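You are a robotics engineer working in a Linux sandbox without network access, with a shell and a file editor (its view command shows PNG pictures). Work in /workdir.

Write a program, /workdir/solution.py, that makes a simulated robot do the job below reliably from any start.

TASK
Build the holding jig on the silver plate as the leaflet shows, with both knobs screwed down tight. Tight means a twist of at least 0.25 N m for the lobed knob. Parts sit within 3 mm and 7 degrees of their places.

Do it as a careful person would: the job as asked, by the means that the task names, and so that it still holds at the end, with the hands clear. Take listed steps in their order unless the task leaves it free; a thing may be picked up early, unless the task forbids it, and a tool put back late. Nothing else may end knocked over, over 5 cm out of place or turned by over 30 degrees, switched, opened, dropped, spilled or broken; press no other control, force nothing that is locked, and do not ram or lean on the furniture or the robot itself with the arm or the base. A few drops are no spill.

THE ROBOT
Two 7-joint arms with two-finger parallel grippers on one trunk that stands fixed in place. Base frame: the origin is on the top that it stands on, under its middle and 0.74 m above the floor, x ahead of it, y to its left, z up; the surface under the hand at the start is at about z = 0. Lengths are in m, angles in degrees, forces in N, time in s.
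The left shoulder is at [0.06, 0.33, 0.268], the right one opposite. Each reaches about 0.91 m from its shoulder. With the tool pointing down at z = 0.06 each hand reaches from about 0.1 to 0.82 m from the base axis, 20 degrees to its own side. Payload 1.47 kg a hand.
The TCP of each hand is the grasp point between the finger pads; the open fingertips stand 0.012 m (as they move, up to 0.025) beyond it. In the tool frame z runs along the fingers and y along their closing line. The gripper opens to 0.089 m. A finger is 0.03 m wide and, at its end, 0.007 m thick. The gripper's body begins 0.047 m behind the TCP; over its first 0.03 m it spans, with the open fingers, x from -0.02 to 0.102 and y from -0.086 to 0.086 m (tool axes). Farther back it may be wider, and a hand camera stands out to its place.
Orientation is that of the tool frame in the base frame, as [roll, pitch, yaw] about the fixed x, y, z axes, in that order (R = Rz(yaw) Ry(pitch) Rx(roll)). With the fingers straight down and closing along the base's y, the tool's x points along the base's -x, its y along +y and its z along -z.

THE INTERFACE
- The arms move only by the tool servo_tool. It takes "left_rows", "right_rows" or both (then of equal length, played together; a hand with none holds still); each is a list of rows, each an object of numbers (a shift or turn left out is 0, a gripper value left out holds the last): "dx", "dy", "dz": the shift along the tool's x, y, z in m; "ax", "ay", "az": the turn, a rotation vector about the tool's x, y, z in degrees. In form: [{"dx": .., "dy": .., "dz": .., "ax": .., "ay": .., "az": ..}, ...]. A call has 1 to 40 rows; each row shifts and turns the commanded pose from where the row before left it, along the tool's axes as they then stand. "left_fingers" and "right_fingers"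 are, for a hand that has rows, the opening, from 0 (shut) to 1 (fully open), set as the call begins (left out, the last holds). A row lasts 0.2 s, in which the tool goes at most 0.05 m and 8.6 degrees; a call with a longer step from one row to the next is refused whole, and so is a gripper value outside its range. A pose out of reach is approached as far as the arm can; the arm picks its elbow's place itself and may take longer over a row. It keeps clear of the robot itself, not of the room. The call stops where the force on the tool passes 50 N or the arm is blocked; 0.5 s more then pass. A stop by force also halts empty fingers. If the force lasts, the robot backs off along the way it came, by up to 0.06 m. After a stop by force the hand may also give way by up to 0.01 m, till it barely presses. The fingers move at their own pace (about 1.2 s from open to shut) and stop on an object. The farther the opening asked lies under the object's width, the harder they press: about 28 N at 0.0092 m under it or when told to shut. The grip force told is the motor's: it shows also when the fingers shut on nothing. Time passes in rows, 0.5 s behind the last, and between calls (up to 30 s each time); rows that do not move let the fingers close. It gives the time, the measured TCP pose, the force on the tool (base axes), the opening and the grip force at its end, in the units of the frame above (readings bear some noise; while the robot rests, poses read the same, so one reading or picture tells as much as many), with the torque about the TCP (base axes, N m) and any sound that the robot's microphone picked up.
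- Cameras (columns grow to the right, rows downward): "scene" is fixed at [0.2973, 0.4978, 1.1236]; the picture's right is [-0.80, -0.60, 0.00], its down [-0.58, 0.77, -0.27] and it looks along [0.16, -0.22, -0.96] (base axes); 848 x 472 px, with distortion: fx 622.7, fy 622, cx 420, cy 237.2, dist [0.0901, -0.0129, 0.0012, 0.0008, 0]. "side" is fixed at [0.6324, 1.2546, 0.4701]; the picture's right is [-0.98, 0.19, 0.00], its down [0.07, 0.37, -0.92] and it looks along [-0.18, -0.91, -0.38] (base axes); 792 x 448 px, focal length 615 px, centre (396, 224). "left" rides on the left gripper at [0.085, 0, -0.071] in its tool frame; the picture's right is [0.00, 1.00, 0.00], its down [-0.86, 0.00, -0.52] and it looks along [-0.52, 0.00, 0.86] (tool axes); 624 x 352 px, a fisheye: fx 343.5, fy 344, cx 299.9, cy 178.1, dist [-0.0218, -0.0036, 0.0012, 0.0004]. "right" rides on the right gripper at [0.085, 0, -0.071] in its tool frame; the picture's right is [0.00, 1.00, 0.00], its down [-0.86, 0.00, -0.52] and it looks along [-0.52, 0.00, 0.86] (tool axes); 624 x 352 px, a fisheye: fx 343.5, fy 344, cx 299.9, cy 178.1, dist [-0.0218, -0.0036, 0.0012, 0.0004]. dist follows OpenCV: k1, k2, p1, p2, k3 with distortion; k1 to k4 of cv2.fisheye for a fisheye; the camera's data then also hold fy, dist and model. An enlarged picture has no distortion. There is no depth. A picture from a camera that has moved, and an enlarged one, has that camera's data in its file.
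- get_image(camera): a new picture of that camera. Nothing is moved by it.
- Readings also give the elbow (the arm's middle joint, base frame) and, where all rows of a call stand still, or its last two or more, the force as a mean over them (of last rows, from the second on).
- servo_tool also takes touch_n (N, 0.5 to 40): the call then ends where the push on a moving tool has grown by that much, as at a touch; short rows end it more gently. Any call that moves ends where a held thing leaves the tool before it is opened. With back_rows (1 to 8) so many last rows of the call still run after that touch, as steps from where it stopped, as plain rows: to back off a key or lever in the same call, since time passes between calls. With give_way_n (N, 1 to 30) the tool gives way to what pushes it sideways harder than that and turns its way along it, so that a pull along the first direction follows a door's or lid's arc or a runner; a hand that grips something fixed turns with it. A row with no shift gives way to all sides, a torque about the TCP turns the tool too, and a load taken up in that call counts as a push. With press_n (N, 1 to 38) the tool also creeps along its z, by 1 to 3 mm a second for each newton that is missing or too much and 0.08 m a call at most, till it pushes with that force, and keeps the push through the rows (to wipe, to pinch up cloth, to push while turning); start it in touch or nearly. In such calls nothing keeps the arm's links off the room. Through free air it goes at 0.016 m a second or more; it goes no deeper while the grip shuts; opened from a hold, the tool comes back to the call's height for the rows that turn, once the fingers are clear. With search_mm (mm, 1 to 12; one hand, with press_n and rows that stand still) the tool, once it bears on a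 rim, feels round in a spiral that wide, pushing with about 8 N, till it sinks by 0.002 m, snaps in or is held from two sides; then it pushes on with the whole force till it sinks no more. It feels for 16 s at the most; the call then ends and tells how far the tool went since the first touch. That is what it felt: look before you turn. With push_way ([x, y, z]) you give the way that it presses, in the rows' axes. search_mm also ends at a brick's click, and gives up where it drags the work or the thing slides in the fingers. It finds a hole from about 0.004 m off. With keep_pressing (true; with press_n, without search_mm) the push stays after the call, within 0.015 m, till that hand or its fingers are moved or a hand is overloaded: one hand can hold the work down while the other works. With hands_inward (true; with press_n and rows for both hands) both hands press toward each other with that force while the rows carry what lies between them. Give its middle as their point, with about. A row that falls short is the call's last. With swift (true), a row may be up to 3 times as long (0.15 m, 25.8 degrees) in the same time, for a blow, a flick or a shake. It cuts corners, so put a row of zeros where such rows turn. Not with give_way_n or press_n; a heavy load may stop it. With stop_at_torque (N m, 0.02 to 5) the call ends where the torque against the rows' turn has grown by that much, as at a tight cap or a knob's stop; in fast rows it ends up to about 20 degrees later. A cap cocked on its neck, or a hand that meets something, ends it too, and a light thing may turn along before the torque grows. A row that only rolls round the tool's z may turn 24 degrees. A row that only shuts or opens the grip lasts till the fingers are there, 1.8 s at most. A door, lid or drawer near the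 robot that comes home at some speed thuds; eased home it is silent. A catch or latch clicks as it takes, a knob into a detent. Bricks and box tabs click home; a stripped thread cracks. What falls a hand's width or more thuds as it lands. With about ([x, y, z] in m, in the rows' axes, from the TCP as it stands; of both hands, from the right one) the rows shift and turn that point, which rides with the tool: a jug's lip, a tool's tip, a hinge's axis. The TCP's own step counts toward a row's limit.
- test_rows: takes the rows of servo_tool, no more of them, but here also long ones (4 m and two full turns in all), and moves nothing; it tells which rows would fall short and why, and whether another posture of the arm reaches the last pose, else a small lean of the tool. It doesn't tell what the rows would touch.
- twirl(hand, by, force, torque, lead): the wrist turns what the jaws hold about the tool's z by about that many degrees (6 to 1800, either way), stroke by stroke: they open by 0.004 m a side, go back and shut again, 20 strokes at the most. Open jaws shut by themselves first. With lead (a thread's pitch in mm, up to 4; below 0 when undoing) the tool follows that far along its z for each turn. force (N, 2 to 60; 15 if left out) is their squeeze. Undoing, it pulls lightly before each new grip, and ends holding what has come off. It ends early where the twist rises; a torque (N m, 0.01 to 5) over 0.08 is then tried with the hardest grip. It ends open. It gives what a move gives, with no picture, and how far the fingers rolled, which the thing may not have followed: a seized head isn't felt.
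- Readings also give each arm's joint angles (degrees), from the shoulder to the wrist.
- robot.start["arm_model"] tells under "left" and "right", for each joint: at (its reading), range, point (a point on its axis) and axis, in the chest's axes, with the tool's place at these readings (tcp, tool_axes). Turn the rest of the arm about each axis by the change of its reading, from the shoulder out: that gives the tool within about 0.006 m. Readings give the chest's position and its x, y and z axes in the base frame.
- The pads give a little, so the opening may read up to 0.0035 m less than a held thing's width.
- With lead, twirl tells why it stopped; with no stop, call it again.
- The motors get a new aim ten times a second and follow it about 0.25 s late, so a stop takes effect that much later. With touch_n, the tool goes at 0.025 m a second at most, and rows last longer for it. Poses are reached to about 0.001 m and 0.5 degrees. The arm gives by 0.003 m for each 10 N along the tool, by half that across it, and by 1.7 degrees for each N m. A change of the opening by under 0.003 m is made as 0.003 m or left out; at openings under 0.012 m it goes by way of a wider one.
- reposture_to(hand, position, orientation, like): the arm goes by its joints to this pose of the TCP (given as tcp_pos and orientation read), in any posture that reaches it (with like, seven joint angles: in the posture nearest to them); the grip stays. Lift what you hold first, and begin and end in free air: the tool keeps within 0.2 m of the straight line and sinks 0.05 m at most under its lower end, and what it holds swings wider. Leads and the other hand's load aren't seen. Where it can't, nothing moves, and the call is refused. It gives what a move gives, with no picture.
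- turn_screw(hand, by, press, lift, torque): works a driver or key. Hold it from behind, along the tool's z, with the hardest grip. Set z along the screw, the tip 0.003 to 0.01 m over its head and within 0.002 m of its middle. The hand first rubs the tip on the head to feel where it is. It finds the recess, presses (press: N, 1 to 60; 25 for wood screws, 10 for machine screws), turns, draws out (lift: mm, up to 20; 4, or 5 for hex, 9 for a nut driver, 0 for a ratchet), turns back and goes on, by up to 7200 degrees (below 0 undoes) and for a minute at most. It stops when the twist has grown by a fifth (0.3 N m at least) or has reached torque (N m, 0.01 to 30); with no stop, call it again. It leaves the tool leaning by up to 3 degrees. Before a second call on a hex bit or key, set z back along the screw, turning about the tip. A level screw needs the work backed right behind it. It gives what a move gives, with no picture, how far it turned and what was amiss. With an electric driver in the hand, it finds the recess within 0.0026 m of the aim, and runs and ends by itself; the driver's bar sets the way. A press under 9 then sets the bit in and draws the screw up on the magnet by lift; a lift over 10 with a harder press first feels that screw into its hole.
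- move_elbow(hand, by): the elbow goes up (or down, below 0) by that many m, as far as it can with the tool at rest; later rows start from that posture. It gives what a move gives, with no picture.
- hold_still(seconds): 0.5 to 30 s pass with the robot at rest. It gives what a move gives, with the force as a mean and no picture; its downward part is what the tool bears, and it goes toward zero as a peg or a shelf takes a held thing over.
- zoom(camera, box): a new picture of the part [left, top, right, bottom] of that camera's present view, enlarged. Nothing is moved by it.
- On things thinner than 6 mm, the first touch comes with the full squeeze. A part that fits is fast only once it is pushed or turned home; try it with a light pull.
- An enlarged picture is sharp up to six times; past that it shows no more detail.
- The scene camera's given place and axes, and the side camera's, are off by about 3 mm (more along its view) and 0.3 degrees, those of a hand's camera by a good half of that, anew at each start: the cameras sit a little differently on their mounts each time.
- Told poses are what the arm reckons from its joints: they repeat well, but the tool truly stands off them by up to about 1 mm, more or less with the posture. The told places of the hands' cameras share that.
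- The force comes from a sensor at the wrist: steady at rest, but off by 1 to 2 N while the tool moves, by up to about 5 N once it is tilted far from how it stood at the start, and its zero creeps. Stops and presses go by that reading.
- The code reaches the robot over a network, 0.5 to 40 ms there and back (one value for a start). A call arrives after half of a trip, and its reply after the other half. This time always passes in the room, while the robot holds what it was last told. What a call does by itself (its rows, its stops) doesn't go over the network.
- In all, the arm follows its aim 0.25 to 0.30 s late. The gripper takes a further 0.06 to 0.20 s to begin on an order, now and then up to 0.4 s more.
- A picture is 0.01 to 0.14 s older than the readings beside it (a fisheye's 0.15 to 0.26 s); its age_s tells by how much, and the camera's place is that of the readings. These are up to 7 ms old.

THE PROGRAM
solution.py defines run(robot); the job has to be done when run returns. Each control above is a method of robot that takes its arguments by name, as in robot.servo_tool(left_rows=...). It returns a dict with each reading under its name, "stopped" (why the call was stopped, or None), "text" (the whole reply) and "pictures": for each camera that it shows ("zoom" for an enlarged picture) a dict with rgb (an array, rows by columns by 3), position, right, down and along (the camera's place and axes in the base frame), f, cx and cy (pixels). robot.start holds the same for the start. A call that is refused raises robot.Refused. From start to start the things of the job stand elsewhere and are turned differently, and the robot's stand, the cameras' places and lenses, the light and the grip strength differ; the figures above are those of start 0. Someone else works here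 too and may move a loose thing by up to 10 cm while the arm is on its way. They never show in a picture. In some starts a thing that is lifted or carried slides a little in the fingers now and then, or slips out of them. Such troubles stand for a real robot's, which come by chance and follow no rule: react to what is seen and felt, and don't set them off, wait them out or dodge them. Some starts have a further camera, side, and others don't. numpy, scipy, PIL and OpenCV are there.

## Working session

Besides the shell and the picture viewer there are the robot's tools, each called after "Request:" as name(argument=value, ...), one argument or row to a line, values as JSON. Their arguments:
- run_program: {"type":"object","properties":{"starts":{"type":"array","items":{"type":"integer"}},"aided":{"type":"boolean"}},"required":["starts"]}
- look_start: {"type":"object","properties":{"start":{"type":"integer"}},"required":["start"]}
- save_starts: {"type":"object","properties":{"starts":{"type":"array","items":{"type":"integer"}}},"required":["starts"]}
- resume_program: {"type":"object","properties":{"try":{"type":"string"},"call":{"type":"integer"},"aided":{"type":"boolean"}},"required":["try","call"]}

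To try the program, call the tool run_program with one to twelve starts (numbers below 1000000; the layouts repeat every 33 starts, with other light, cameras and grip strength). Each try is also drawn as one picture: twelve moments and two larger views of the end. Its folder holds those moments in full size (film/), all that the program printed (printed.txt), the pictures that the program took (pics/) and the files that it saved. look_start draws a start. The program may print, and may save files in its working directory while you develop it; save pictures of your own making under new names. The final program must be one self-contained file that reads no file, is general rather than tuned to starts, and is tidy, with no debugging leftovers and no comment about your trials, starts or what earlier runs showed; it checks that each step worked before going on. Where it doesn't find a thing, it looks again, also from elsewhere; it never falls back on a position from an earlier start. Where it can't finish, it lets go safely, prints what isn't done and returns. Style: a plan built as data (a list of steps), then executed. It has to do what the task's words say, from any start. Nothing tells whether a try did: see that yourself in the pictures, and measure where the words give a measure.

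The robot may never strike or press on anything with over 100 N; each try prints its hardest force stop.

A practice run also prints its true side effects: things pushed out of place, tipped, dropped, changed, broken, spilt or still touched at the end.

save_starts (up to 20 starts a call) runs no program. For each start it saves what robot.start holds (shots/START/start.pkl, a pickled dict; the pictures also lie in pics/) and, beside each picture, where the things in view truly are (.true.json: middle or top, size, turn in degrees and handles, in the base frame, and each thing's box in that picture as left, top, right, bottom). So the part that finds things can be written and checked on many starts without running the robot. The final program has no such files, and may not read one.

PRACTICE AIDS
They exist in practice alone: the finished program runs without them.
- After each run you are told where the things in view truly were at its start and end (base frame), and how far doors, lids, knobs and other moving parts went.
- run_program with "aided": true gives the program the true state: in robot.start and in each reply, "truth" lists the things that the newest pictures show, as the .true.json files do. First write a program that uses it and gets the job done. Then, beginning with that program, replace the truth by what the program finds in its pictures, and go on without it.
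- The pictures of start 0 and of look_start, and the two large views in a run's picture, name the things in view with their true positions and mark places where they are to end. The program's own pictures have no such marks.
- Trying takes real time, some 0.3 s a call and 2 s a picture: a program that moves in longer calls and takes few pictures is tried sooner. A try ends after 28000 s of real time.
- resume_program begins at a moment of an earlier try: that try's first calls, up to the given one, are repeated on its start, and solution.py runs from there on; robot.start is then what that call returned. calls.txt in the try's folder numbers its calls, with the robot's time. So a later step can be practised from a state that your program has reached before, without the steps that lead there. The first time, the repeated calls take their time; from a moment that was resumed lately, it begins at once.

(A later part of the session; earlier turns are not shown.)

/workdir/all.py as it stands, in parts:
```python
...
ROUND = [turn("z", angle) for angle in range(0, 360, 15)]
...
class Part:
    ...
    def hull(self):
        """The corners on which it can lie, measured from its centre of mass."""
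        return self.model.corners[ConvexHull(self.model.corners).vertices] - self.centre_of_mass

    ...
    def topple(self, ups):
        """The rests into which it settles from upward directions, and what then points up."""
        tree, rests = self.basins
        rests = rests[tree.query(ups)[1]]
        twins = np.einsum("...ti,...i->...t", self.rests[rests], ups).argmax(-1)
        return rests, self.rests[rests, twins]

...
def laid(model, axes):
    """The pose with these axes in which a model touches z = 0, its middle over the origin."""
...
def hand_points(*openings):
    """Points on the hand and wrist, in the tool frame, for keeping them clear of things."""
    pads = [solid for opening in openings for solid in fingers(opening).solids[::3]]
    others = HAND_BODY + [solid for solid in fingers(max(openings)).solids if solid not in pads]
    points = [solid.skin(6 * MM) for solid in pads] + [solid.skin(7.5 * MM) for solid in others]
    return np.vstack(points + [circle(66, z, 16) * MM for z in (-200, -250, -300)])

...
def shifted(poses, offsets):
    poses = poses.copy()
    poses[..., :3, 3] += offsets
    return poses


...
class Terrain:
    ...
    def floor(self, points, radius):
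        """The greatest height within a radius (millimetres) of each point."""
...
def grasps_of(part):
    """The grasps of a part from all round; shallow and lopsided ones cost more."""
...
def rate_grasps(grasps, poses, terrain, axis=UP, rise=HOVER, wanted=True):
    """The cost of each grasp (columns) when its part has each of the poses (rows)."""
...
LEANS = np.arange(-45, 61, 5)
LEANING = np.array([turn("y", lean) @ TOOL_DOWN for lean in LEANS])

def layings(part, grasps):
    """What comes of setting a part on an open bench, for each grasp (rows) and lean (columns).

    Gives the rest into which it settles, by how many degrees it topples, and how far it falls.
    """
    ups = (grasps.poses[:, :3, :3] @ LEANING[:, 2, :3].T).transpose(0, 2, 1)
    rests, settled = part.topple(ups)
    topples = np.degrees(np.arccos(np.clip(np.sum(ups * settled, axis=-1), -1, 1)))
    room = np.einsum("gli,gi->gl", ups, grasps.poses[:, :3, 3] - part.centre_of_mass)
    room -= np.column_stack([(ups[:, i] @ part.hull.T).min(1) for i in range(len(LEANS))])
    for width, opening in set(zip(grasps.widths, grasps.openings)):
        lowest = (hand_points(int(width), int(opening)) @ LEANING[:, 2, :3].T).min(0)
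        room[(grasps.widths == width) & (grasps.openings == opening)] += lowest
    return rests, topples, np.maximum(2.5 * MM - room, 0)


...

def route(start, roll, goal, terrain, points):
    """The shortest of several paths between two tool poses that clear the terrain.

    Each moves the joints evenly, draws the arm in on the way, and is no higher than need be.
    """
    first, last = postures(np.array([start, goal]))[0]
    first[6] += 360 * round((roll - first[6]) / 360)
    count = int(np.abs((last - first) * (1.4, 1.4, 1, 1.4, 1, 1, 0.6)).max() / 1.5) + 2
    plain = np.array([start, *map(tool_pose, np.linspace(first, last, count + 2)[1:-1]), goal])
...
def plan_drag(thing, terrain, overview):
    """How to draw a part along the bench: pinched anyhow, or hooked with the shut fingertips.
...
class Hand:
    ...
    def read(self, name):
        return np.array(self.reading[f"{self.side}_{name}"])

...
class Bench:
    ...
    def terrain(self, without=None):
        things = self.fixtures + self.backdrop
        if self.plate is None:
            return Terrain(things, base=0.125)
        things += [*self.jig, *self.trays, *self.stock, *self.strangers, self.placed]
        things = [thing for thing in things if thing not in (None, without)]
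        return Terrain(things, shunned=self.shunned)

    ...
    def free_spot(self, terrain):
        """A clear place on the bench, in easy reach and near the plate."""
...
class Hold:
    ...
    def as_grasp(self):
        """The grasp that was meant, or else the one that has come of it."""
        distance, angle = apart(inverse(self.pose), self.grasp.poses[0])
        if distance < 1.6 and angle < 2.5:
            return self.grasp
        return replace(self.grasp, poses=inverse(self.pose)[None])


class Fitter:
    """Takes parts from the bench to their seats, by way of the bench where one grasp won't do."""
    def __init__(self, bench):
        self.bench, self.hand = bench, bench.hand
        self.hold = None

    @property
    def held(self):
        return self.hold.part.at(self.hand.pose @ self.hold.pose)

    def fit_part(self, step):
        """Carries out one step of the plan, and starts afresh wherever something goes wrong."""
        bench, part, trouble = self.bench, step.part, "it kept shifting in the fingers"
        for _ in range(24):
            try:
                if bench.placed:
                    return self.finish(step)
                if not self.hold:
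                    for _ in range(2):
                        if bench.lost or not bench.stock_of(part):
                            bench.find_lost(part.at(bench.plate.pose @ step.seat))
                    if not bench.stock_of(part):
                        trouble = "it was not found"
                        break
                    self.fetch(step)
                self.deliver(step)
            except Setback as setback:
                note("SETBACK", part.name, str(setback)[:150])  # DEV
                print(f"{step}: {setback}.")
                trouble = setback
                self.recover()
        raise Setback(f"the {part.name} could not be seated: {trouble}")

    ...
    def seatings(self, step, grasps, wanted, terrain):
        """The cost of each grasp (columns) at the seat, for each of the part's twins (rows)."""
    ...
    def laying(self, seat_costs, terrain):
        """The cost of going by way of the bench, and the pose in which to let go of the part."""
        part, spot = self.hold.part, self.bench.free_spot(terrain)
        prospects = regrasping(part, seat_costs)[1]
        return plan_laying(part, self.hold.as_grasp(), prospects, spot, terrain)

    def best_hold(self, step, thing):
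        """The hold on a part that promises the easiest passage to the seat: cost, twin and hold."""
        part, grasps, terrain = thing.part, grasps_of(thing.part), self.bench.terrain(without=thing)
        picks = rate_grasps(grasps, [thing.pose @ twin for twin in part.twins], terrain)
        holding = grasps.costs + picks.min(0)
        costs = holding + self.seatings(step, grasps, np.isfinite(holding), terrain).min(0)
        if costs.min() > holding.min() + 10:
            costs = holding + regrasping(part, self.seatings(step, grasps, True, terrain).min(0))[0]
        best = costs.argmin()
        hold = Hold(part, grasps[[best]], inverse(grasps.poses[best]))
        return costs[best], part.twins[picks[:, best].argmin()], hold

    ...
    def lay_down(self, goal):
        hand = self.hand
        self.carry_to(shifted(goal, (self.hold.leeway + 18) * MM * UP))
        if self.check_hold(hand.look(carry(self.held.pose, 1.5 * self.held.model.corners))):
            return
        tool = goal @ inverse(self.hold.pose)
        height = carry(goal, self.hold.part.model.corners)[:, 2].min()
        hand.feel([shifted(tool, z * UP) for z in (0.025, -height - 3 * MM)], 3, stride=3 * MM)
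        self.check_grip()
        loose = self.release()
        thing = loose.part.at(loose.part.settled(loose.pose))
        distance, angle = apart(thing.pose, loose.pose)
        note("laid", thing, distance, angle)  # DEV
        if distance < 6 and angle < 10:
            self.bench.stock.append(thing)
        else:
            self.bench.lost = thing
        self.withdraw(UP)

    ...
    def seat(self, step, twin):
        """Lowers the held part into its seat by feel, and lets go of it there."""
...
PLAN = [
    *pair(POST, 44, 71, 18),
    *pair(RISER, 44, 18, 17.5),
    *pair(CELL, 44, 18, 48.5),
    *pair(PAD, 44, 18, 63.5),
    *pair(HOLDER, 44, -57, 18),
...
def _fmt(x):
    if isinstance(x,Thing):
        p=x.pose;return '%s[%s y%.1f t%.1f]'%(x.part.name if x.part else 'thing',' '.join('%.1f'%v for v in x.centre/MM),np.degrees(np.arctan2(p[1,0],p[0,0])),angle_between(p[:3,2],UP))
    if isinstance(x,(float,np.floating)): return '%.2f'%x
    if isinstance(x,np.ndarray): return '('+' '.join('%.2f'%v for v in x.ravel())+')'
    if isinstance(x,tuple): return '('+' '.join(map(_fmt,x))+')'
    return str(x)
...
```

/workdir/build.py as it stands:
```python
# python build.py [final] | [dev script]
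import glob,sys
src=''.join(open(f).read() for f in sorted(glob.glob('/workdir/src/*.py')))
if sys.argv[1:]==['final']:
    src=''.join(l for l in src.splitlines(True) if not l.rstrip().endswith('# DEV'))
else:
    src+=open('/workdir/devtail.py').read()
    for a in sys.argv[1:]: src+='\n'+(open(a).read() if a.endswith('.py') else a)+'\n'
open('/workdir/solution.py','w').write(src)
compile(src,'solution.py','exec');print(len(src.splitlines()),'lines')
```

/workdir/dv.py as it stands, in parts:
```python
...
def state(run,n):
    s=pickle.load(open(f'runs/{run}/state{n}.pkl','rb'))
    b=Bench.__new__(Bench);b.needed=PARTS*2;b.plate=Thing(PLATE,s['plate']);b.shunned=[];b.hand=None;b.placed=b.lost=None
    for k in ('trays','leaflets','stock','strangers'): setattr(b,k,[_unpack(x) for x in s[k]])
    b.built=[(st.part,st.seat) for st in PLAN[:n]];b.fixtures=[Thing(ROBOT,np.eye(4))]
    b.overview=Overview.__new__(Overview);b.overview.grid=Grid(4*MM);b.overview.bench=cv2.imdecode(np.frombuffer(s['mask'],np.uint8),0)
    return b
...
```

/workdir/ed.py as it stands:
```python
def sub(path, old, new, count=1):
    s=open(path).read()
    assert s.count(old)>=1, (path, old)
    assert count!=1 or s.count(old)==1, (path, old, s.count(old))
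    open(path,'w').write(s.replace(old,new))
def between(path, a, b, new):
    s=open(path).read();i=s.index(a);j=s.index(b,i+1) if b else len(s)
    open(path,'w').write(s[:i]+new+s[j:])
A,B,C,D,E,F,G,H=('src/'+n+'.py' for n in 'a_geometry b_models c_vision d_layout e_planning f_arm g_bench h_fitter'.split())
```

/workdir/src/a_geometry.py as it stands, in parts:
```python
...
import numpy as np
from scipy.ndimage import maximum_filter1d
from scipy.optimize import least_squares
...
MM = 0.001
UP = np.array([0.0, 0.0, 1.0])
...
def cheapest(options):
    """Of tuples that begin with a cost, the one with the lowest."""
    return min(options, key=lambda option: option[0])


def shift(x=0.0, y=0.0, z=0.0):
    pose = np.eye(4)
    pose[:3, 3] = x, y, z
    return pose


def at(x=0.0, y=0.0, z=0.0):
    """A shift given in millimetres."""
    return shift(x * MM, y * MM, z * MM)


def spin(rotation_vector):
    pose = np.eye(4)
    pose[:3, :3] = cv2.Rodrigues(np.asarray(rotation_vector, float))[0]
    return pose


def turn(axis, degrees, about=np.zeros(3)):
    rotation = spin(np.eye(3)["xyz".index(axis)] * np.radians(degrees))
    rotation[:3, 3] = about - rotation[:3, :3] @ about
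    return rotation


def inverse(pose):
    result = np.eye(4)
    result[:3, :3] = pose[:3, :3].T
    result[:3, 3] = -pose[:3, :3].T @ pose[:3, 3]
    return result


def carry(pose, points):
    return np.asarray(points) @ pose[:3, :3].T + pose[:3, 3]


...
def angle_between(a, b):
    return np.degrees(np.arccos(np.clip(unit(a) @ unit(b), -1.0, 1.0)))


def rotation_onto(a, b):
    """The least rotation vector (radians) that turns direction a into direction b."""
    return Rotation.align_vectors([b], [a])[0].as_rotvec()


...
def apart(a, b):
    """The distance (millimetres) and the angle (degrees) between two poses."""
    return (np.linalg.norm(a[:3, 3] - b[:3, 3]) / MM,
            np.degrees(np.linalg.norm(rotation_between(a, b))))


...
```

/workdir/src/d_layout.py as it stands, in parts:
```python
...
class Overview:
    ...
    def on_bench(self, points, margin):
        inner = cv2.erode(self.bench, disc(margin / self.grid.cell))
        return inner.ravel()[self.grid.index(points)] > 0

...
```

```bash
cd /workdir && cp -r src src_bak9 && cat > e1.py <<'E'
from ed import *
sub(A,"from scipy.ndimage import maximum_filter1d","from scipy.ndimage import maximum_filter1d, minimum_filter1d")
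between(E,"def layings(part, grasps):","def route(",'''def layings(part, grasps, tried):
    """What comes of setting a part on an open bench, for each grasp (rows) and lean (columns).

    Gives the rest into which it settles, how far it falls, and a price for its toppling.  That
    is high on the brink between two rests, and for the upward directions that have been tried.
    """
    ups = (grasps.poses[:, :3, :3] @ LEANING[:, 2, :3].T).transpose(0, 2, 1)
    rests, settled = part.topple(ups)
    prices = np.degrees(np.arccos(np.clip(np.sum(ups * settled, axis=-1), -1, 1))) / 4
    prices += 12 * (maximum_filter1d(rests, 3) > minimum_filter1d(rests, 3))
    prices += 5 * sum(ups @ up > np.cos(np.radians(4)) for up in tried)
    room = np.einsum("gli,gi->gl", ups, grasps.poses[:, :3, 3] - part.centre_of_mass)
    room -= np.column_stack([(ups[:, i] @ part.hull.T).min(1) for i in range(len(LEANS))])
    for width, opening in set(zip(grasps.widths, grasps.openings)):
        lowest = (hand_points(int(width), int(opening)) @ LEANING[:, 2, :3].T).min(0)
        room[(grasps.widths == width) & (grasps.openings == opening)] += lowest
    return rests, np.maximum(2.5 * MM - room, 0), prices


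def laying_cost(falls, prices):
    return 7 + falls / (1.5 * MM) + prices


def regrasping(part, seat_costs, tried):
    """The least cost of getting a part to its seat, by way of the bench as often as need be.

    Gives that cost once it is held with each grasp, and for taking it from each rest with each.
    """
    grasps = grasps_of(part)
    rests, falls, prices = layings(part, grasps, tried)
    leaning = (LEANS / 32) ** 2
    picks = np.where((prices < 1.5) & (falls == 0), leaning + grasps.costs[:, None], 100)
    picks = np.array([np.where(rests == i, picks, 100).min(1) for i in range(len(part.rests))])
    onward = np.minimum(seat_costs, np.full(len(rests), 100))
    for _ in range(4):
        later = (picks + onward).min(1)[rests]
        onward = np.minimum(onward, (laying_cost(falls, prices) + leaning + later).min(1))
    return onward, picks + onward


def plan_laying(part, grasp, seat_costs, tried, spot, terrain):
    """The best pose in which to let go of a part at a free spot, and what all will then cost."""
    prospects = regrasping(part, seat_costs, tried)[1]
    rests, falls, prices = (table[0] for table in layings(part, grasp, tried))
    costs, options = laying_cost(falls, prices), []
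    for i in np.argsort(costs + (LEANS / 32) ** 2 + prospects.min(1)[rests])[:8]:
        pose = laid(part.model, (LEANING[i] @ inverse(grasp.poses[0]))[:3, :3])
        places = shift(*spot) @ np.array(ROUND[::2])
        goals = places @ shift(z=falls[i]) @ pose
        best = np.argsort(prospects[rests[i]])[:30]
        lying = (places @ part.settled(pose))[:, None] @ np.array(part.twins)
        later = rate_grasps(grasps_of(part)[best], lying.reshape(-1, 4, 4), terrain)
        later = (later + prospects[rests[i], best]).reshape(len(goals), -1).min(1)
        totals = rate_grasps(grasp, goals, terrain)[:, 0] + costs[i] + np.minimum(later, 150)
        options.append((totals.min(), goals[totals.argmin()]))
    return cheapest(options)


''')
sub(H,'''        self.hold = None

    @property
    def held''','''        self.hold = None
        self.tipped = []  # the ways up in which this step's part has been left to topple

    @property
    def held''')
sub(H,'''        bench, part, trouble = self.bench, step.part, "it kept shifting in the fingers"
''','''        bench, part, trouble = self.bench, step.part, "no firm and handy hold on it was found"
        self.tipped = []
''')
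sub(H,'''        part, spot = self.hold.part, self.bench.free_spot(terrain)
        prospects = regrasping(part, seat_costs)[1]
        return plan_laying(part, self.hold.as_grasp(), prospects, spot, terrain)
''','''        hold, spot = self.hold, self.bench.free_spot(terrain)
        return plan_laying(hold.part, hold.as_grasp(), seat_costs, self.tipped, spot, terrain)
''')
sub(H,'''            costs = holding + regrasping(part, self.seatings(step, grasps, True, terrain).min(0))[0]
''','''            seat_costs = self.seatings(step, grasps, True, terrain).min(0)
            costs = holding + regrasping(part, seat_costs, self.tipped)[0]
''')
sub(H,'''        if distance < 6 and angle < 10:
''','''        if angle > 7:
            self.tipped.append(loose.pose[2, :3])
        if distance < 6 and angle < 10:
''')
E
python e1.py && python build.py && python lint.py | tail -3; cat dv.py | head -40; cat resume.py; cat x_resume.py | head -30
```

```text
2455 lines
unused local tool in lay_down
unused local poses in measure
0 long lines 
# dev prelude: loads the dev build and helpers
import subprocess,glob,json,time,sys,pickle
subprocess.run([sys.executable,'/workdir/build.py'],stdout=subprocess.DEVNULL) if 0 else None
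_src=''.join(open(f).read() for f in sorted(glob.glob('/workdir/src/*.py')))+open('/workdir/devtail.py').read()
open('/workdir/all.py','w').write(_src);exec(compile(_src,'/workdir/all.py','exec'))
np.set_printoptions(suppress=True,linewidth=170,precision=2)
exec('def yaw'+open('/workdir/dimfit.py').read().split('def yaw')[1])
def picture(path):
    d=json.load(open(path+'.json'));d['rgb']=cv2.imread(path+'.png')[...,::-1].copy();return d
def scene_of(run,k=1): return picture(sorted(glob.glob(run+'/pics/*_scene.png'))[k][:-4])
def state(run,n):
    s=pickle.load(open(f'runs/{run}/state{n}.pkl','rb'))
    b=Bench.__new__(Bench);b.needed=PARTS*2;b.plate=Thing(PLATE,s['plate']);b.shunned=[];b.hand=None;b.placed=b.lost=None
    for k in ('trays','leaflets','stock','strangers'): setattr(b,k,[_unpack(x) for x in s[k]])
    b.built=[(st.part,st.seat) for st in PLAN[:n]];b.fixtures=[Thing(ROBOT,np.eye(4))]
    b.overview=Overview.__new__(Overview);b.overview.grid=Grid(4*MM);b.overview.bench=cv2.imdecode(np.frombuffer(s['mask'],np.uint8),0)
    return b
def records(path):
    with open(path+'/views.pkl','rb') as f:
        while True:
            try: yield pickle.load(f)
            except EOFError: return
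def as_view(r):
    p=dict(r['picture']);p['rgb']=cv2.imdecode(p['rgb'],1)
    v=View(p,r['pose'],[Thing(fingers(round(r['gap'])),r['tool'])]);v.tool=r['tool'];v.things=[_unpack(x) for x in r['things']];v.t=r['t'];v.truth=r['truth'];v.gap=r['gap']
    return v
class Views:
    def __init__(s,run): s.r=list(records(run if run.startswith('runs') else 'runs/'+run))
    def __getitem__(s,i): return as_view(s.r[i])
    def __len__(s): return len(s.r)
# python resume.py RUN STEP [STOP] : builds solution.py to resume at a step; prints the call number
import sys,base64,pickle,subprocess,re
run,n=sys.argv[1],int(sys.argv[2]);raw=open(f'runs/{run}/state{n}.pkl','rb').read();t=pickle.loads(raw)['t']
code="_BLOB=%r\ndef run(robot): _resume(robot,_BLOB)\n"%base64.b64encode(raw).decode()
if len(sys.argv)>3: code+="_ST['stop']=%d\n"%int(sys.argv[3])
open('x_resume.py','w').write(code);subprocess.run([sys.executable,'build.py','x_resume.py']+sys.argv[4:])
print('t',t)
for l in open(f'runs/{run}/calls.txt'):
    if '%.1f'%t in l: print(l[:150].rstrip())
_BLOB='gASVmxYAAAAAAAB9lCiMAXSUR0BuqZmZmZmajAFulEsFjAVwbGF0ZZSMFm51bXB5Ll9jb3JlLm11bHRpYXJyYXmUjAxfcmVjb25zdHJ1Y3SUk5SMBW51bXB5lIwHbmRhcnJheZSTlEsAhZRDAWKUh5RSlChLAUsESwSGlGgHjAVkdHlwZZSTlIwCZjiUiYiHlFKUKEsDjAE8lE5OTkr/////Sv////9LAHSUYolDgE0bP8AUoOa/RBN6CSih5j8AAAAAAAAAAHF4m612Bt0/RBN6CSih5r9NGz/AFKDmvwAAAAAAAAAAL+nUAkyg1T8AAAAAAAAAAAAAAAAAAAAA////////7z8AAAAAAAAAAAAAAAAAAAAAAAAAAAAAAAAAAAAAAAAAAAAAAAAAAPA/lHSUYowFdHJheXOUXZQojAR0cmF5lGgGaAlLAIWUaAuHlFKUKEsBSwRLBIaUaBOJQ4ARdGbhKMnnvzjca/kNaOU/AAAAAAAAAADrDDbSbBbOPzjca/kNaOW/EXRm4SjJ578AAAAAAAAAAPNYEB+t6sA/AAAAAAAAAAAAAAAAAAAAAP///////+8/AAAAAAAAAAAAAAAAAAAAAAAAAAAAAAAAAAAAAAAAAAAAAAAAAADwP5R0lGKGlGgaaAZoCUsAhZRoC4eUUpQoSwFLBEsEhpRoE4lDgL0OaVxrY+e/HjWD+gjX5T8AAAAAAAAAAIcVzt8ryuU/HjWD+gjX5b+9Dmlca2PnvwAAAAAAAAAA8tUZgnjy4T8AAAAAAAAAAAAAAAAAAAAA////////7z8AAAAAAAAAAAAAAAAAAAAAAAAAAAAAAAAAAAAAAAAAAAAAAAAAAPA/lHSUYoaUZYwIbGVhZmxldHOUXZSMB2xlYWZsZXSUaAZoCUsAhZRoC4eUUpQoSwFLBEsEhpRoE4lDgDxKszOb1ea/oku2+yNr5j+3lCXNtYxAv21tXCYdCeQ/YXdv2iJr5r9rrS1xm9XmvxT8DPaMJk6/LMLx1o8/yD/UNorZVHdQvxhP7XY81zO/dEBD2P7/7z9AMqXOvoPvvgAAAAAAAAAAAAAAAAAAAAAAAAAAAAAAAAAAAAAAAPA/lHSUYoaUYYwFc3RvY2uUXZQojAhyZXN0IHBhZJRoBmgJSwCFlGgLh5RSlChLAUsESwSGlGgTiUOAar3j6B3M578prLRXxGTlPw3ecJHKQwS/5I0Ipnbivj9e5aVXxGTlv/+nXukdzOe/5STUDLJj8r6FbjBNqou9PxDND1KnNwW/OybYC0vX6j7bMoT////vPzE8abVW0ZY/AAAAAAAAAAAAAAAAAAAAAAAAAAAA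AAAAAAAAAAAA8D+UdJRihpSMC3RvdWNoIHByb2JllGgGaAlLAIWUaAuHlFKUKEsBSwRLBIaUaBOJQ4AIGR8PMMvnv/nI0t/MZeU/kWF6GDsJ6D7nyN3Pvg3IPyIY29/MZeW/DVojDzDL57+/WMua8MDBvk3DgPhrBLc/iNLQ//XO3T56ZWyxX1/jvkWq9v///+8/sTdb43XTcT8AAAAAAAAAAAAAAAAAAAAAAAAAAAAAAAAAAAAAAADwP5R0lGKGlIwLY2xhbXAgdG93ZXKUaAZoCUsAhZRoC4eUUpQoSwFLBEsEhpRoE4lDgK1rkU6u9+e/g+paw+oz5T/4k6JuUWsZP1QjrHcjQtU/LgvbxOoz5b9vkppQrvfnv6JFX7P/INI+tFJGoV3IwD/kG/hxEsoTP7DYOcfU/A+/cpR4/f//7z/7Fl3ITMmWPwAAAAAAAAAAAAAAAAAAAAAAAAAAAAAAAAAAAAAAAPA/lHSUYoaUjAljbGFtcCBhcm2UaAZoCUsAhZRoC4eUUpQoSwFLBEsEhpRoE4lDgKjSlmeJ0ee/ebD9arte5T9vWjNcSCvxvozYVQfUodM/hYHFarte5b+JrapnidHnvx6gLF/6qfm+kc+/Q6E9yT9fQtZYDuv9vmixo4z0i96+VGnE////7z8qPxVcdhCePwAAAAAAAAAAAAAAAAAAAAAAAAAAAAAAAAAAAAAAAPA/lHSUYoaUjAxicmFzcyB3YXNoZXKUaAZoCUsAhZRoC4eUUpQoSwFLBEsEhpRoE4lDgPD07GZdyee/jVmznNNn5T/G2VnfKpX1vrc5vS4qGNA/08KpnNNn5b+cUhFnXcnnv9+WteBUUee+1VfdASvUzT9+jmycitf3vlsIMBtMFdc+I2Ta////7z9YO2UvZgqePwAAAAAAAAAAAAAAAAAAAAAAAAAAAAAAAAAAAAAAAPA/lHSUYoaUjApsb2JlZCBrbm9ilGgGaAlLAIWUaAuHlFKUKEsBSwRLBIaUaBOJQ4DmFFkXs/jTvxrfYhntZu4/Z0wRvIcY8T6OZJmuPtnHP8fvZRntZu6/MQ2MF7P4079N8LKC48PlPlYkAx4kUsY/GSkxVRVZ7z4DljS0PLHpvtRU5v///+8/adeEPkbulj8AAAAAAAAAAAAAAAAAAAAAAAAAAAAAAAAAAAAAAADwP5R0lGKGlGg1aAZoCUsAhZRoC4eUUpQoSwFLBEsEhpRoE4lDgMqGp2gDZue/DbZxhUHU5T/nZQi4ZZytvoARP6A7JeI/SxNthUHU5b83m6BoA2bnv5PLr5WqA+c+x3ZrnWZZ4T8rwI3eRLHcPj3CLHcxF+I+qav3////7z91XOyKCuiWPwAAAAAAAAAAAAAAAAAAAAAAAAAAAAAAAAAAAAAAAPA/lHSUYoaUaD1oBmgJSwCFlGgLh5RSlChLAUsESwSGlGgTiUOASO2Tec5l57/BkzVCetTlPzl9m99sIMY+WU9Q+ddQ5D/AoEhBetTlv6NLunjOZee/lbsdaWXsET9aa/r5m5LgP5FDIYQldwk/jb9AJlpECT/WRb7+///vP1d57zntz3E/AAAAAAAAAAAAAAAAAAAAAAAAAAAAAAAAAAAAAAAA8D+UdJRihpRoRWgGaAlLAIWUaAuHlFKUKEsBSwRLBIaUaBOJQ4DwfP+Vem3nvzn7nhQ+zOU/t9ncm0X4Mb9Aszm0iOfoP9/zOjI+zOW/uA5UeHpt579xPWXs56UyP44qUp4F+uE/RYaGCJ0B3b6ECRqXquQ5P2ldFdb//+8/JJps7i7Alj8AAAAAAAAAAAAAAAAAAAAAAAAAAAAAAAAAAAAAAADwP5R0lGKGlGhNaAZoCUsAhZRoC4eUUpQoSwFLBEsEhpRoE4lDgHv+OjKVYee/DWiDTwDZ5T+2wKBX78ezvkZZeJoAEeg/Qsd8TwDZ5b+yczYylWHnv60+KtCxiua+F0EmSUsR5D9fhDk4YjLhvkKKK1+EkN2+BPf3////7z8053wSMAKePwAAAAAAAAAAAAAAAAAAAAAAAAAAAAAAAAAAAAAAAPA/lHSUYoaUaFVoBmgJSwCFlGgLh5RSlChLAUsESwSGlGgTiUOA1P4NYChj57+wzKq1UNflP16tlmwAbPC+PxGi929C5j+IbMO1UNflv9BV918oY+e/3K2tH0BN8D4ouNxu0C/lP1ssLcodBKy+uI8K/Ggf9z4wid7////vPzOlw7t7CZ4/AAAAAAAAAAAAAAAAAAAAAAAAAAAAAAAAAAAAAAAA8D+UdJRihpRoXWgGaAlLAIWUaAuHlFKUKEsBSwRLBIaUaBOJQ4Bk3QFjjcbSvyFReAOMl+4/KIGT6jo0Fj/JiJ0DvzXkP462ZAWMl+6/R9WBY43G0r8dxbht0QHe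vnEdcmGYROM/6FPHyVji8j5nRkCH+MYVv8p2D/7//+8/9P3wVAMPlz8AAAAAAAAAAAAAAAAAAAAAAAAAAAAAAAAAAAAAAADwP5R0lGKGlIwJbG9hZCBjZWxslGgGaAlLAIWUaAuHlFKUKEsBSwRLBIaUaBCMAmY4lImIh5RSlChLA2gUTk5OSv////9K/////0sAdJRiiUOAc5zefCRH37+hzukmTzrpvy/7gB5D6te/RNbH8YCq3D8mZ72mt43mv2aWXcmXfuM/APUGVoND178fGc/ZEsPAP/ZGQxtrdOA/ITAdWZ/xtT/r1ZczzU7rv5SQmO2uXJQ/AAAAAAAAAAAAAAAAAAAAAAAAAAAAAAAAAAAAAAAA8D+UdJRihpSMDHByb2JlIGhvbGRlcpRoBmgJSwCFlGgLh5RSlChLAUsESwSGlGgTiUOA5WxJS+Eu4T/LTzH6A9HSP1sMGRh8Tek/nZra0fAx6j/2yPHCl/7qP6LGcmZJGce/X9SXAlMv4L/7u9Lnqz3dPwwp/SR6n3i/Pzzi7x0J7j/bXtCDKhPWv43729cJZZc/AAAAAAAAAAAAAAAAAAAAAAAAAAAAAAAAAAAAAAAA8D+UdJRihpRom2gGaAlLAIWUaAuHlFKUKEsBSwRLBIaUaBOJQ4CDDGsShM7vP4/RqB6tLqY/vVJZ/EXQuT/6FR90/WLTPzRXtUDpDbw/mV9UK2Dl1b+LdCPjHt3tv9YQ1LvTH6m/MMAik/VOeL/c8jd8dgnuPyojXxROEda/q33CDKQilz8AAAAAAAAAAAAAAAAAAAAAAAAAAAAAAAAAAAAAAADwP5R0lGKGlGWMCXN0cmFuZ2Vyc5RdlIwHdW5rbm93bpRoBmgJSwCFlGgLh5RSlChLAUsESwSGlGgTiUOAAAAAAAAA8D8AAAAAAAAAAAAAAAAAAAAAgRKOSgPLpr8AAAAAAAAAAAAAAAAAAPA/AAAAAAAAAAAl1bhlFkLUvwAAAAAAAAAAAAAAAAAAAAAAAAAAAADwPwAAAAAAAAAAAAAAAAAAAAAAAAAAAAAAAAAAAAAAAAAAAAAAAAAA8D+UdJRihpRhjAVtb3VudJRoBmgJSwCFlGgLh5RSlChLAUsESwSGlGgTiUOABsHZMv//7z+Ru3h3tN5JP0Q4JA23mjg/AFwh/gSFRL+ZV8/ONdpJv6OzqDf9/+8/2D/b8sVZV7+4+dYmGilSP8LXkY6VrTi/IjLCUodYVz8t4ei4/f/vP4CAvRGNpUg/AAAAAAAAAAAAAAAAAAAAAAAAAAAAAAAAAAAAAAAA8D+UdJRijARtYXNrlELKBwAAiVBORw0KGgoAAAANSUhEUgAAAWgAAAGGCAAAAABzwET7AAAHkUlEQVR4Ae3BC2KjSBAFwcz7H/rteuwZ60NLSIKmgYqQ0oWULqR0IaULKV1I6UJKF1K6kNKFlC6kdCGlCyldSOlCShdSupDShZQupHQhpQspXUjpQkoXUrqQ0oWULqR0IaULKV1I6UJKF1K6kNKFlC6kdCHzCITyNplDfoTyHplDfoXyBplBroXyKplBboXyGplBJoTyAnlOGkKZS56TtlBmkafksVCek6fkmVCekadkhlAekmdkplDa5BmZL5QGeUZeEcokeUJeFco9eULeEMoNeULeE8oleUzeF8o/8ph8IpQf8ph8KJQv8pAsIBTkIVlGODt5SJYSzk0ekSWFE5NHZGHhrOQRWVw4J3lAVhFOSB6QtYSzkQdkReFUpE3WFU5E2mR14SykTXoIpyBN0kk4AWmSfsLRSZN0FQ5NWqS3cGDSIhsIRyUtso1wSNIgmwkHJA2ypXA00iAbC4ci02R74UBkmgwhHIVMk0GEY5BJMpBwADJJxhL2TibJaMK+yRQZUdgxmSKDCnslU2RYYZ9kggwt7JBMkMGF3ZEJMr6wL3JP9iHsiNyTvQi7IfdkR8I+yB3Zl7AHckd2JwxP7sgOhcHJLdmpMDK5JXsVBia3ZLfCuOSG7FkYldyQXQuDkhuyb2FMck12L4xIrsn+hQHJNTmAMB65IscQRiNX5CDCYOSKHEUYi1yS4whDkUtyJGEgckkOJYxDLsjBhGHIBTmcMAi5IMcTxiC/5IjCEOSXHFMYgPySgwrbk3/ksMLm5B85rrA1+UeOLGxL/pJjC5uSv+TgwpbkLzm8sB35IScQNiM/5AzCVuSHnEPYhnyTswibkG9yGmEL8k3OI2xA/pBTCd3JH3IuoTf5Q04mdCZf5HxCV/JFTij0JF/kjEJH8j85qdCN/E/OKvQi/5PTCp0IyJmFLgTk1EIPAnJuoQMBObmwPkFKWJsghbAyQQqEdYmUP8KaRMq3sCKR8iOsRym/wlqUciGsRCmXwjqUciWsQik3wgqUcissTyl3wuKU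MiEsTKRMCMsSpEwIixKQMiUsSP4nZUpYjnyRMiUsRv6QMiUsRb5JmRSWIT+kTAqLkL+kTApLkH+kTAufk19SpoWPyQUp08Kn5JKUhvAZuSKlIXxErklpCJ+QG1IawgfklpSW8Da5I6UlvEvuSWkJb5IJUprCW2SKlKbwDpkkpSm8QaZJaQsvkwYpbeFV0iKlLbxImqS0hddIm5S28BJ5QEpbeIU8IqUtvEAektIW5pPHpLSF2eQJKW1hLnlGSluYSZ6S0hbmkeektIVZZAYpbWEOmUNKW5hBZpHSFp6TeaS0hadkJilt4RmZS0pbeEJmk9IWHpP5pLSFh+QFUtrCI/IKKW3hAXmJlLbQJq+R0haa5EVS2kKLvEpKW2iQl0lpC9PkdVLawiR5g5S2MEXeIaUtTJC3SGkL9+Q9UtrCHXmTlLZwS94lpS3ckLdJaQvX5H1S2sIV+YCUtnBJPiGlLVyQj0hpC7/kM1Lawj/yISlt4S/5lJS28EM+JqUtfJPPSWkLf8gCpLSFL7IEKW3hf7IIKW0BZBlS2gKyECltQZYipSnIYqQ0RZYjpUkWJKVFliSlQRYlZZosS8okWZiUKbI0KRNkcVLuyfKk3JEVSLkla5ByQ1Yh5ZqsQ8oVWYmUS7IWKb8iq5HyV5D1SPkWkBVJ+RJA1iQFwv9kVVLCF1mXnF34Q1Ym5xa+ydrkzMIPWZ2cV/hL1idnFf6RDuScwi/pQc4oXJAu5HzCJelDziZckU7kXMI16UXOJNyQbuQ8wi3pR84i3JGO5BzCPelJziBMkK7k+MIU6UuOLkySzuTYwjTpTY4sNEh3clyhRfqTowpNsgE5ptAmW5AjCg/IJuR4wiOyDTma8JBsRI4lPCZbkSMJT8hm5DjCM7IdOYrwlGxIjiE8J1uSIwgzyKZk/8Icsi3ZuzCLbEz2LcwjW5M9CzPJ5mS/wlyyPdmrMJsMQPYpzCcjkD0KL5AhyP6EV8gYZG/CS2QQsi/hNTIK2ZPwIhmG7Ed4lYxD9iK8TAYi+xBeJyORPQhvkKHI+MI7ZCwyuvAWGYyMLbxHRiMjC2+S4ci4wrtkPDKq8DYZkIwpvE9GJCMKH5AhyXjCJ2RQMpjwERmWjCR8RgYmwwgfkqHJGMKnZHAygPAxGZ9sLHxO9kC2FBYgOyFbCUuQ3ZBNhEXInkh3YRmyM9JVWIjsjvQTliJ7JH2Excg+SQdhObJbsrKwINkzWVFYkuybrCUsSnZP1hCWJQcgiwsLk2OQRYWlyWHIYsLi5EBkGWF5cizyubACORz5TFiDHJB8IKxCjkneFNYhhyVvCCuRA5NXhbXIsckrwmrk8GSusB45AZklrEjOQZ4Ka5LTkIfCquREpCmsTM5FJoW1yenInbA6OSG5FtYn5yS/QgdyWvIt9CBnJoQ+pHQhpQspXUjpQkoXUrqQ0oWULqR0IaULKV1I6UJKF1K6kNKFlC6kdCGlCyldSOlCShdSupDShZQupHQhpQspXUjpQkoXUrqQ0oWULqR0IaULKV1I6UJKF1K6kNKFlC6kdCGlCyldSOlCShdSuvgPFPIopBUz7YQAAAAASUVORK5CYIKUdS4='
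def run(robot): _resume(robot,_BLOB)
_ST['stop']=6
```

```bash
cd /workdir && cut -c1-200 chain.py
```

```text
exec(open('dv.py').read())
_ST['quiet']=True
rng=np.random.default_rng(int(sys.argv[1]))
def chain(b,st,th):
    f=Fitter(b);log=[]
    for k in range(6):
        c,tw,h=f.best_hold(st,th)
        if np.isinf(c):
            try: tool,pull=plan_drag(th,b.terrain(without=th),b.overview);th.pose=shifted(th.pose,pull);log.append('drag');continue
            except Setback: return log+['NODRAG']
        ter=b.terrain(without=th)
        s=f.seatings(st,h.as_grasps(),True,ter);f.hold=h
        cost,g=f.laying(f.seatings(st,grasps_of(st.part),True,ter).min(0),ter) if s.min()>10 else (99,None)
        if s.min()<cost: return log+['seat(%.0f+%.0f)'%(c-s.min(),s.min())]
        if np.isinf(cost): return log+['NOLAY']
        drop=carry(g,st.part.model.corners)[:,2].min();th.pose=st.part.settled(g)
        log.append('%.0f>%.0f%s%s'%(c,angle_between(th.pose[:3,2],UP),'d%.0f'%(drop/MM) if drop>MM else '','t%.0f'%apart(g,th.pose)[1] if apart(g,th.pose)[1]>5 else ''))
    return log+['LOOP']
for n in range(0,20,2):
    st=PLAN[n+1];b=state('013_start43',n+1);b.stock=[t for t in b.stock if t.part is not st.part]
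    for ups in st.part.rests:
        rest=laid(st.part.model,spin(rotation_onto(ups[0],UP))[:3,:3])
        ter=b.terrain()
        while True:
            xy=rng.uniform((0.2,-0.05),(0.8,0.65));pose=shift(*xy)@turn('z',rng.uniform(0,360))@rest
            sk=carry(pose,st.part.model.skin);fl=ter.floor(sk,0)
            if np.ptp(fl)<1e-4 and fl[0]<0.03 and b.overview.on_bench(pose[None,:3,3],0.03)[0] and (ter.floor(sk,8)>fl[0]+0.003).any(): break
        th=st.part.at(shifted(pose,fl[0]*UP));b.stock.append(th);s=_fmt(th)
        print(s,' '.join(chain(b,st,th)),flush=True);b.stock.remove(th)
```

```bash
cd /workdir && cat > chain.py <<'E'
exec(open('dv.py').read())
_ST['quiet']=True
rng=np.random.default_rng(int(sys.argv[1]))
def chain(b,st,th):
    f=Fitter(b);log=[]
    for k in range(8):
        c,tw,h=f.best_hold(st,th)
        if np.isinf(c):
            try: tool,pull,_=plan_drag(th,b.terrain(without=th),b.overview);th.pose=shifted(th.pose,pull);log.append('drag');continue
            except Setback: return log+['NODRAG']
        b.stock.remove(th);ter=b.terrain()
        s=f.seatings(st,h.as_grasp(),True,ter);f.hold=h
        cost,g=f.laying(f.seatings(st,grasps_of(st.part),True,ter).min(0),ter) if s.min()>10 else (99,None)
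        b.stock.append(th)
        if s.min()<cost: return log+['seat(%.0f+%.0f)'%(c-s.min(),s.min())]
        if np.isinf(cost): return log+['NOLAY']
        drop=carry(g,st.part.model.corners)[:,2].min();th.pose=st.part.settled(g)
        if apart(g,th.pose)[1]>7: f.tipped.append(g[2,:3])
        log.append('%.0f>%.0f%s%s'%(c,angle_between(th.pose[:3,2],UP),'d%.0f'%(drop/MM) if drop>MM else '','t%.0f'%apart(g,th.pose)[1] if apart(g,th.pose)[1]>5 else ''))
    return log+['LOOP']
for n in map(int,sys.argv[3].split(',')):
    st=PLAN[n];b=state(sys.argv[2],min(n,8));b.built=[(s.part,s.seat) for s in PLAN[:n]];b.stock=[t for t in b.stock if t.part is not st.part]
    for ups in st.part.rests[:7]:
        rest=laid(st.part.model,spin(rotation_onto(ups[0],UP))[:3,:3])
        ter=b.terrain()
        while True:
            xy=rng.uniform((0.2,-0.15),(0.85,0.65));pose=shift(*xy)@turn('z',rng.uniform(0,360))@rest
            sk=carry(pose,st.part.model.skin);fl=ter.floor(sk,0)
            if np.ptp(fl)<1e-4 and fl[0]<0.003 and b.overview.on_bench(pose[None,:3,3],0.03)[0]: break
        th=st.part.at(shifted(pose,fl[0]*UP));b.stock.append(th);s=_fmt(th)
        print(s,' '.join(chain(b,st,th)),flush=True);b.stock.remove(th)
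E
(time python chain.py 1 026_start56 8,9,8,9) > c1.txt 2>&1 & 
(time python chain.py 2 026_start56 1,3,5,7,11,13,15,17,19) > c2.txt 2>&1; wait; cat c1.txt c2.txt
```

```text
probe holder[532.7 610.4 16.7 y51.9 t110.0] 19>110 17>31 seat(4+0)
probe holder[414.3 480.7 17.2 y-70.8 t95.1] 26>31t36 seat(5+0)
probe holder[825.1 429.8 17.2 y14.8 t95.1] 24>31t15 seat(6+0)
probe holder[704.8 340.4 18.7 y-29.8 t92.0] 17>34 seat(3+1)
probe holder[225.7 272.9 21.9 y165.4 t160.0] 26>92t8 seat(7+3)
probe holder[240.5 363.1 22.8 y-53.1 t30.6] seat(9+6)
probe holder[324.4 -84.8 23.3 y-52.1 t33.9] seat(3+1)
probe holder[378.1 -144.3 16.7 y-127.5 t110.0] 24>31t14 seat(4+0)
probe holder[215.9 388.8 17.2 y150.9 t95.1] 34>95 23>31t18 seat(6+0)
probe holder[359.6 464.8 17.2 y-103.8 t95.1] 22>31t18 seat(3+0)
probe holder[268.8 356.5 18.7 y137.0 t92.0] 20>92t13 seat(7+4)
probe holder[671.4 373.1 21.9 y155.2 t160.0] 21>92t33 seat(7+4)
probe holder[763.8 355.7 22.8 y-68.3 t30.6] seat(5+0)
probe holder[404.2 100.4 23.3 y-152.4 t33.9] seat(6+3)
probe holder[831.6 469.7 16.7 y-75.2 t110.0] 20>31t9 seat(4+0)
probe holder[520.8 627.3 17.2 y-77.2 t95.1] 25>31t36 seat(5+0)
probe holder[759.8 435.9 17.2 y36.7 t95.1] 24>31t18 seat(3+0)
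probe holder[387.0 476.2 18.7 y90.5 t92.0] 18>92t8 seat(7+3)
probe holder[820.2 487.2 21.9 y-118.2 t160.0] 32>95t25 seat(10+9)
probe holder[387.4 -71.8 22.8 y-93.3 t30.6] seat(4+1)
probe holder[622.9 335.2 23.3 y12.3 t33.9] seat(3+1)
probe holder[826.1 452.7 16.7 y121.6 t110.0] 28>110 17>31 seat(4+0)
probe holder[802.4 347.9 17.2 y-138.0 t95.1] 36>31t27 seat(6+0)
probe holder[215.5 -97.5 17.2 y167.2 t95.1] 24>31t27 seat(3+0)
probe holder[815.6 369.1 18.7 y-149.4 t92.0] 23>92t23 seat(7+4)
probe holder[242.4 -108.3 21.9 y76.1 t160.0] 21>92t18 seat(7+4)
probe holder[230.2 -95.3 22.8 y28.8 t30.6] seat(4+2)
probe holder[373.7 76.5 23.3 y-63.2 t33.9] seat(9+0)

real	0m27.213s
user	0m27.804s
sys	0m0.708s
stop post[259.7 330.1 7.5 y177.9 t90.0] seat(11+5)
stop post[322.1 -105.9 36.8 y-81.0 t180.0] 27>90t30 seat(12+2)
stop post[627.3 299.8 36.9 y54.0 t0.0] seat(3+0)
riser block[406.8 589.4 20.5 y-10.5 t180.0] 22>90 16>34 seat(4+1)
riser block[752.0 365.5 18.0 y146.4 t90.0] 35>90 27>34t39 seat(4+3)
riser block[484.8 563.8 18.0 y-139.1 t90.0] seat(11+2)
riser block[265.5 -119.1 17.9 y-107.3 t33.7] seat(4+1)
riser block[496.7 568.2 20.5 y-59.3 t0.0] seat(6+1)
load cell[450.3 628.9 15.0 y116.5 t148.3] 21>90t10 seat(9+2)
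load cell[311.7 -5.0 15.5 y37.4 t180.0] 24>148 22>90 16>41 seat(5+0)
load cell[273.2 -134.1 14.6 y-56.1 t41.0] seat(4+0)
load cell[529.3 621.8 15.9 y109.7 t90.0] 16>41 seat(5+0)
load cell[392.5 591.7 15.5 y-77.6 t0.0] seat(3+0)
rest pad[463.9 629.6 6.5 y37.9 t180.0] 24>180 24>180 24>180 24>180 24>180 24>180 24>180 24>180 LOOP
rest pad[333.3 56.3 6.5 y167.6 t0.0] seat(6+0)
rest pad[824.3 418.4 19.9 y-77.3 t90.0] 18>90 seat(7+3)
touch probe[358.2 224.7 9.0 y43.4 t90.0] NODRAG
touch probe[719.4 341.9 37.0 y101.9 t0.0] seat(3+0)
touch probe[842.8 620.8 37.0 y175.6 t180.0] 30>90t11 seat(9+3)
clamp tower[229.0 348.3 15.0 y177.4 t90.0] 25>23t24 seat(4+0)
clamp tower[303.4 -6.7 15.0 y110.4 t90.0] seat(10+4)
clamp tower[318.0 440.5 18.0 y64.9 t90.0] 19>90 seat(14+2)
clamp tower[395.3 -104.8 18.0 y-88.0 t90.0] drag 18>90 seat(8+3)
clamp tower[479.4 204.8 39.2 y-104.6 t23.4] seat(4+1)
clamp tower[446.6 163.3 40.9 y82.2 t160.9] 21>90t10 17>90 seat(8+3)
clamp arm[819.4 471.2 9.0 y-132.9 t180.0] 28>180 25>180 25>180 25>180 25>180 25>180 25>180 25>180 LOOP
clamp arm[423.0 144.3 8.9 y87.6 t90.0] 39>90 20>51 seat(6+5)
clamp arm[699.7 379.8 8.9 y-55.0 t90.0] 20>51 seat(6+2)
clamp arm[438.9 562.0 6.5 y117.5 t5.9] seat(4+1)
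clamp arm[259.7 433.9 8.8 y38.8 t51.5] seat(7+2)
clamp arm[234.2 285.1 8.8 y-116.3 t51.5] 23>6t8 seat(4+1)
clamp arm[284.2 336.7 34.3 y51.5 t90.0] seat(10+3)
brass washer[284.6 -2.1 3.0 y-78.7 t0.0] seat(10+1)
brass washer[366.1 -18.9 11.4 y-31.7 t90.0] seat(11+6)
lobed knob[332.5 27.6 10.9 y109.9 t180.0] 39>90t15 18>53 13>0 seat(2+0)
lobed knob[444.1 640.8 10.8 y-95.0 t0.0] seat(2+0)
lobed knob[555.2 609.8 13.5 y-35.4 t52.6] drag seat(10+0)
lobed knob[399.6 439.8 13.7 y-131.3 t48.4] 17>0 seat(2+0)
lobed knob[216.1 -111.1 13.7 y-129.0 t48.4] 17>0d1t10 seat(2+0)
lobed knob[367.2 68.1 17.1 y-129.0 t90.0] drag 21>53 14>0 seat(2+0)

real	1m19.465s
user	1m21.362s
sys	0m0.896s
```

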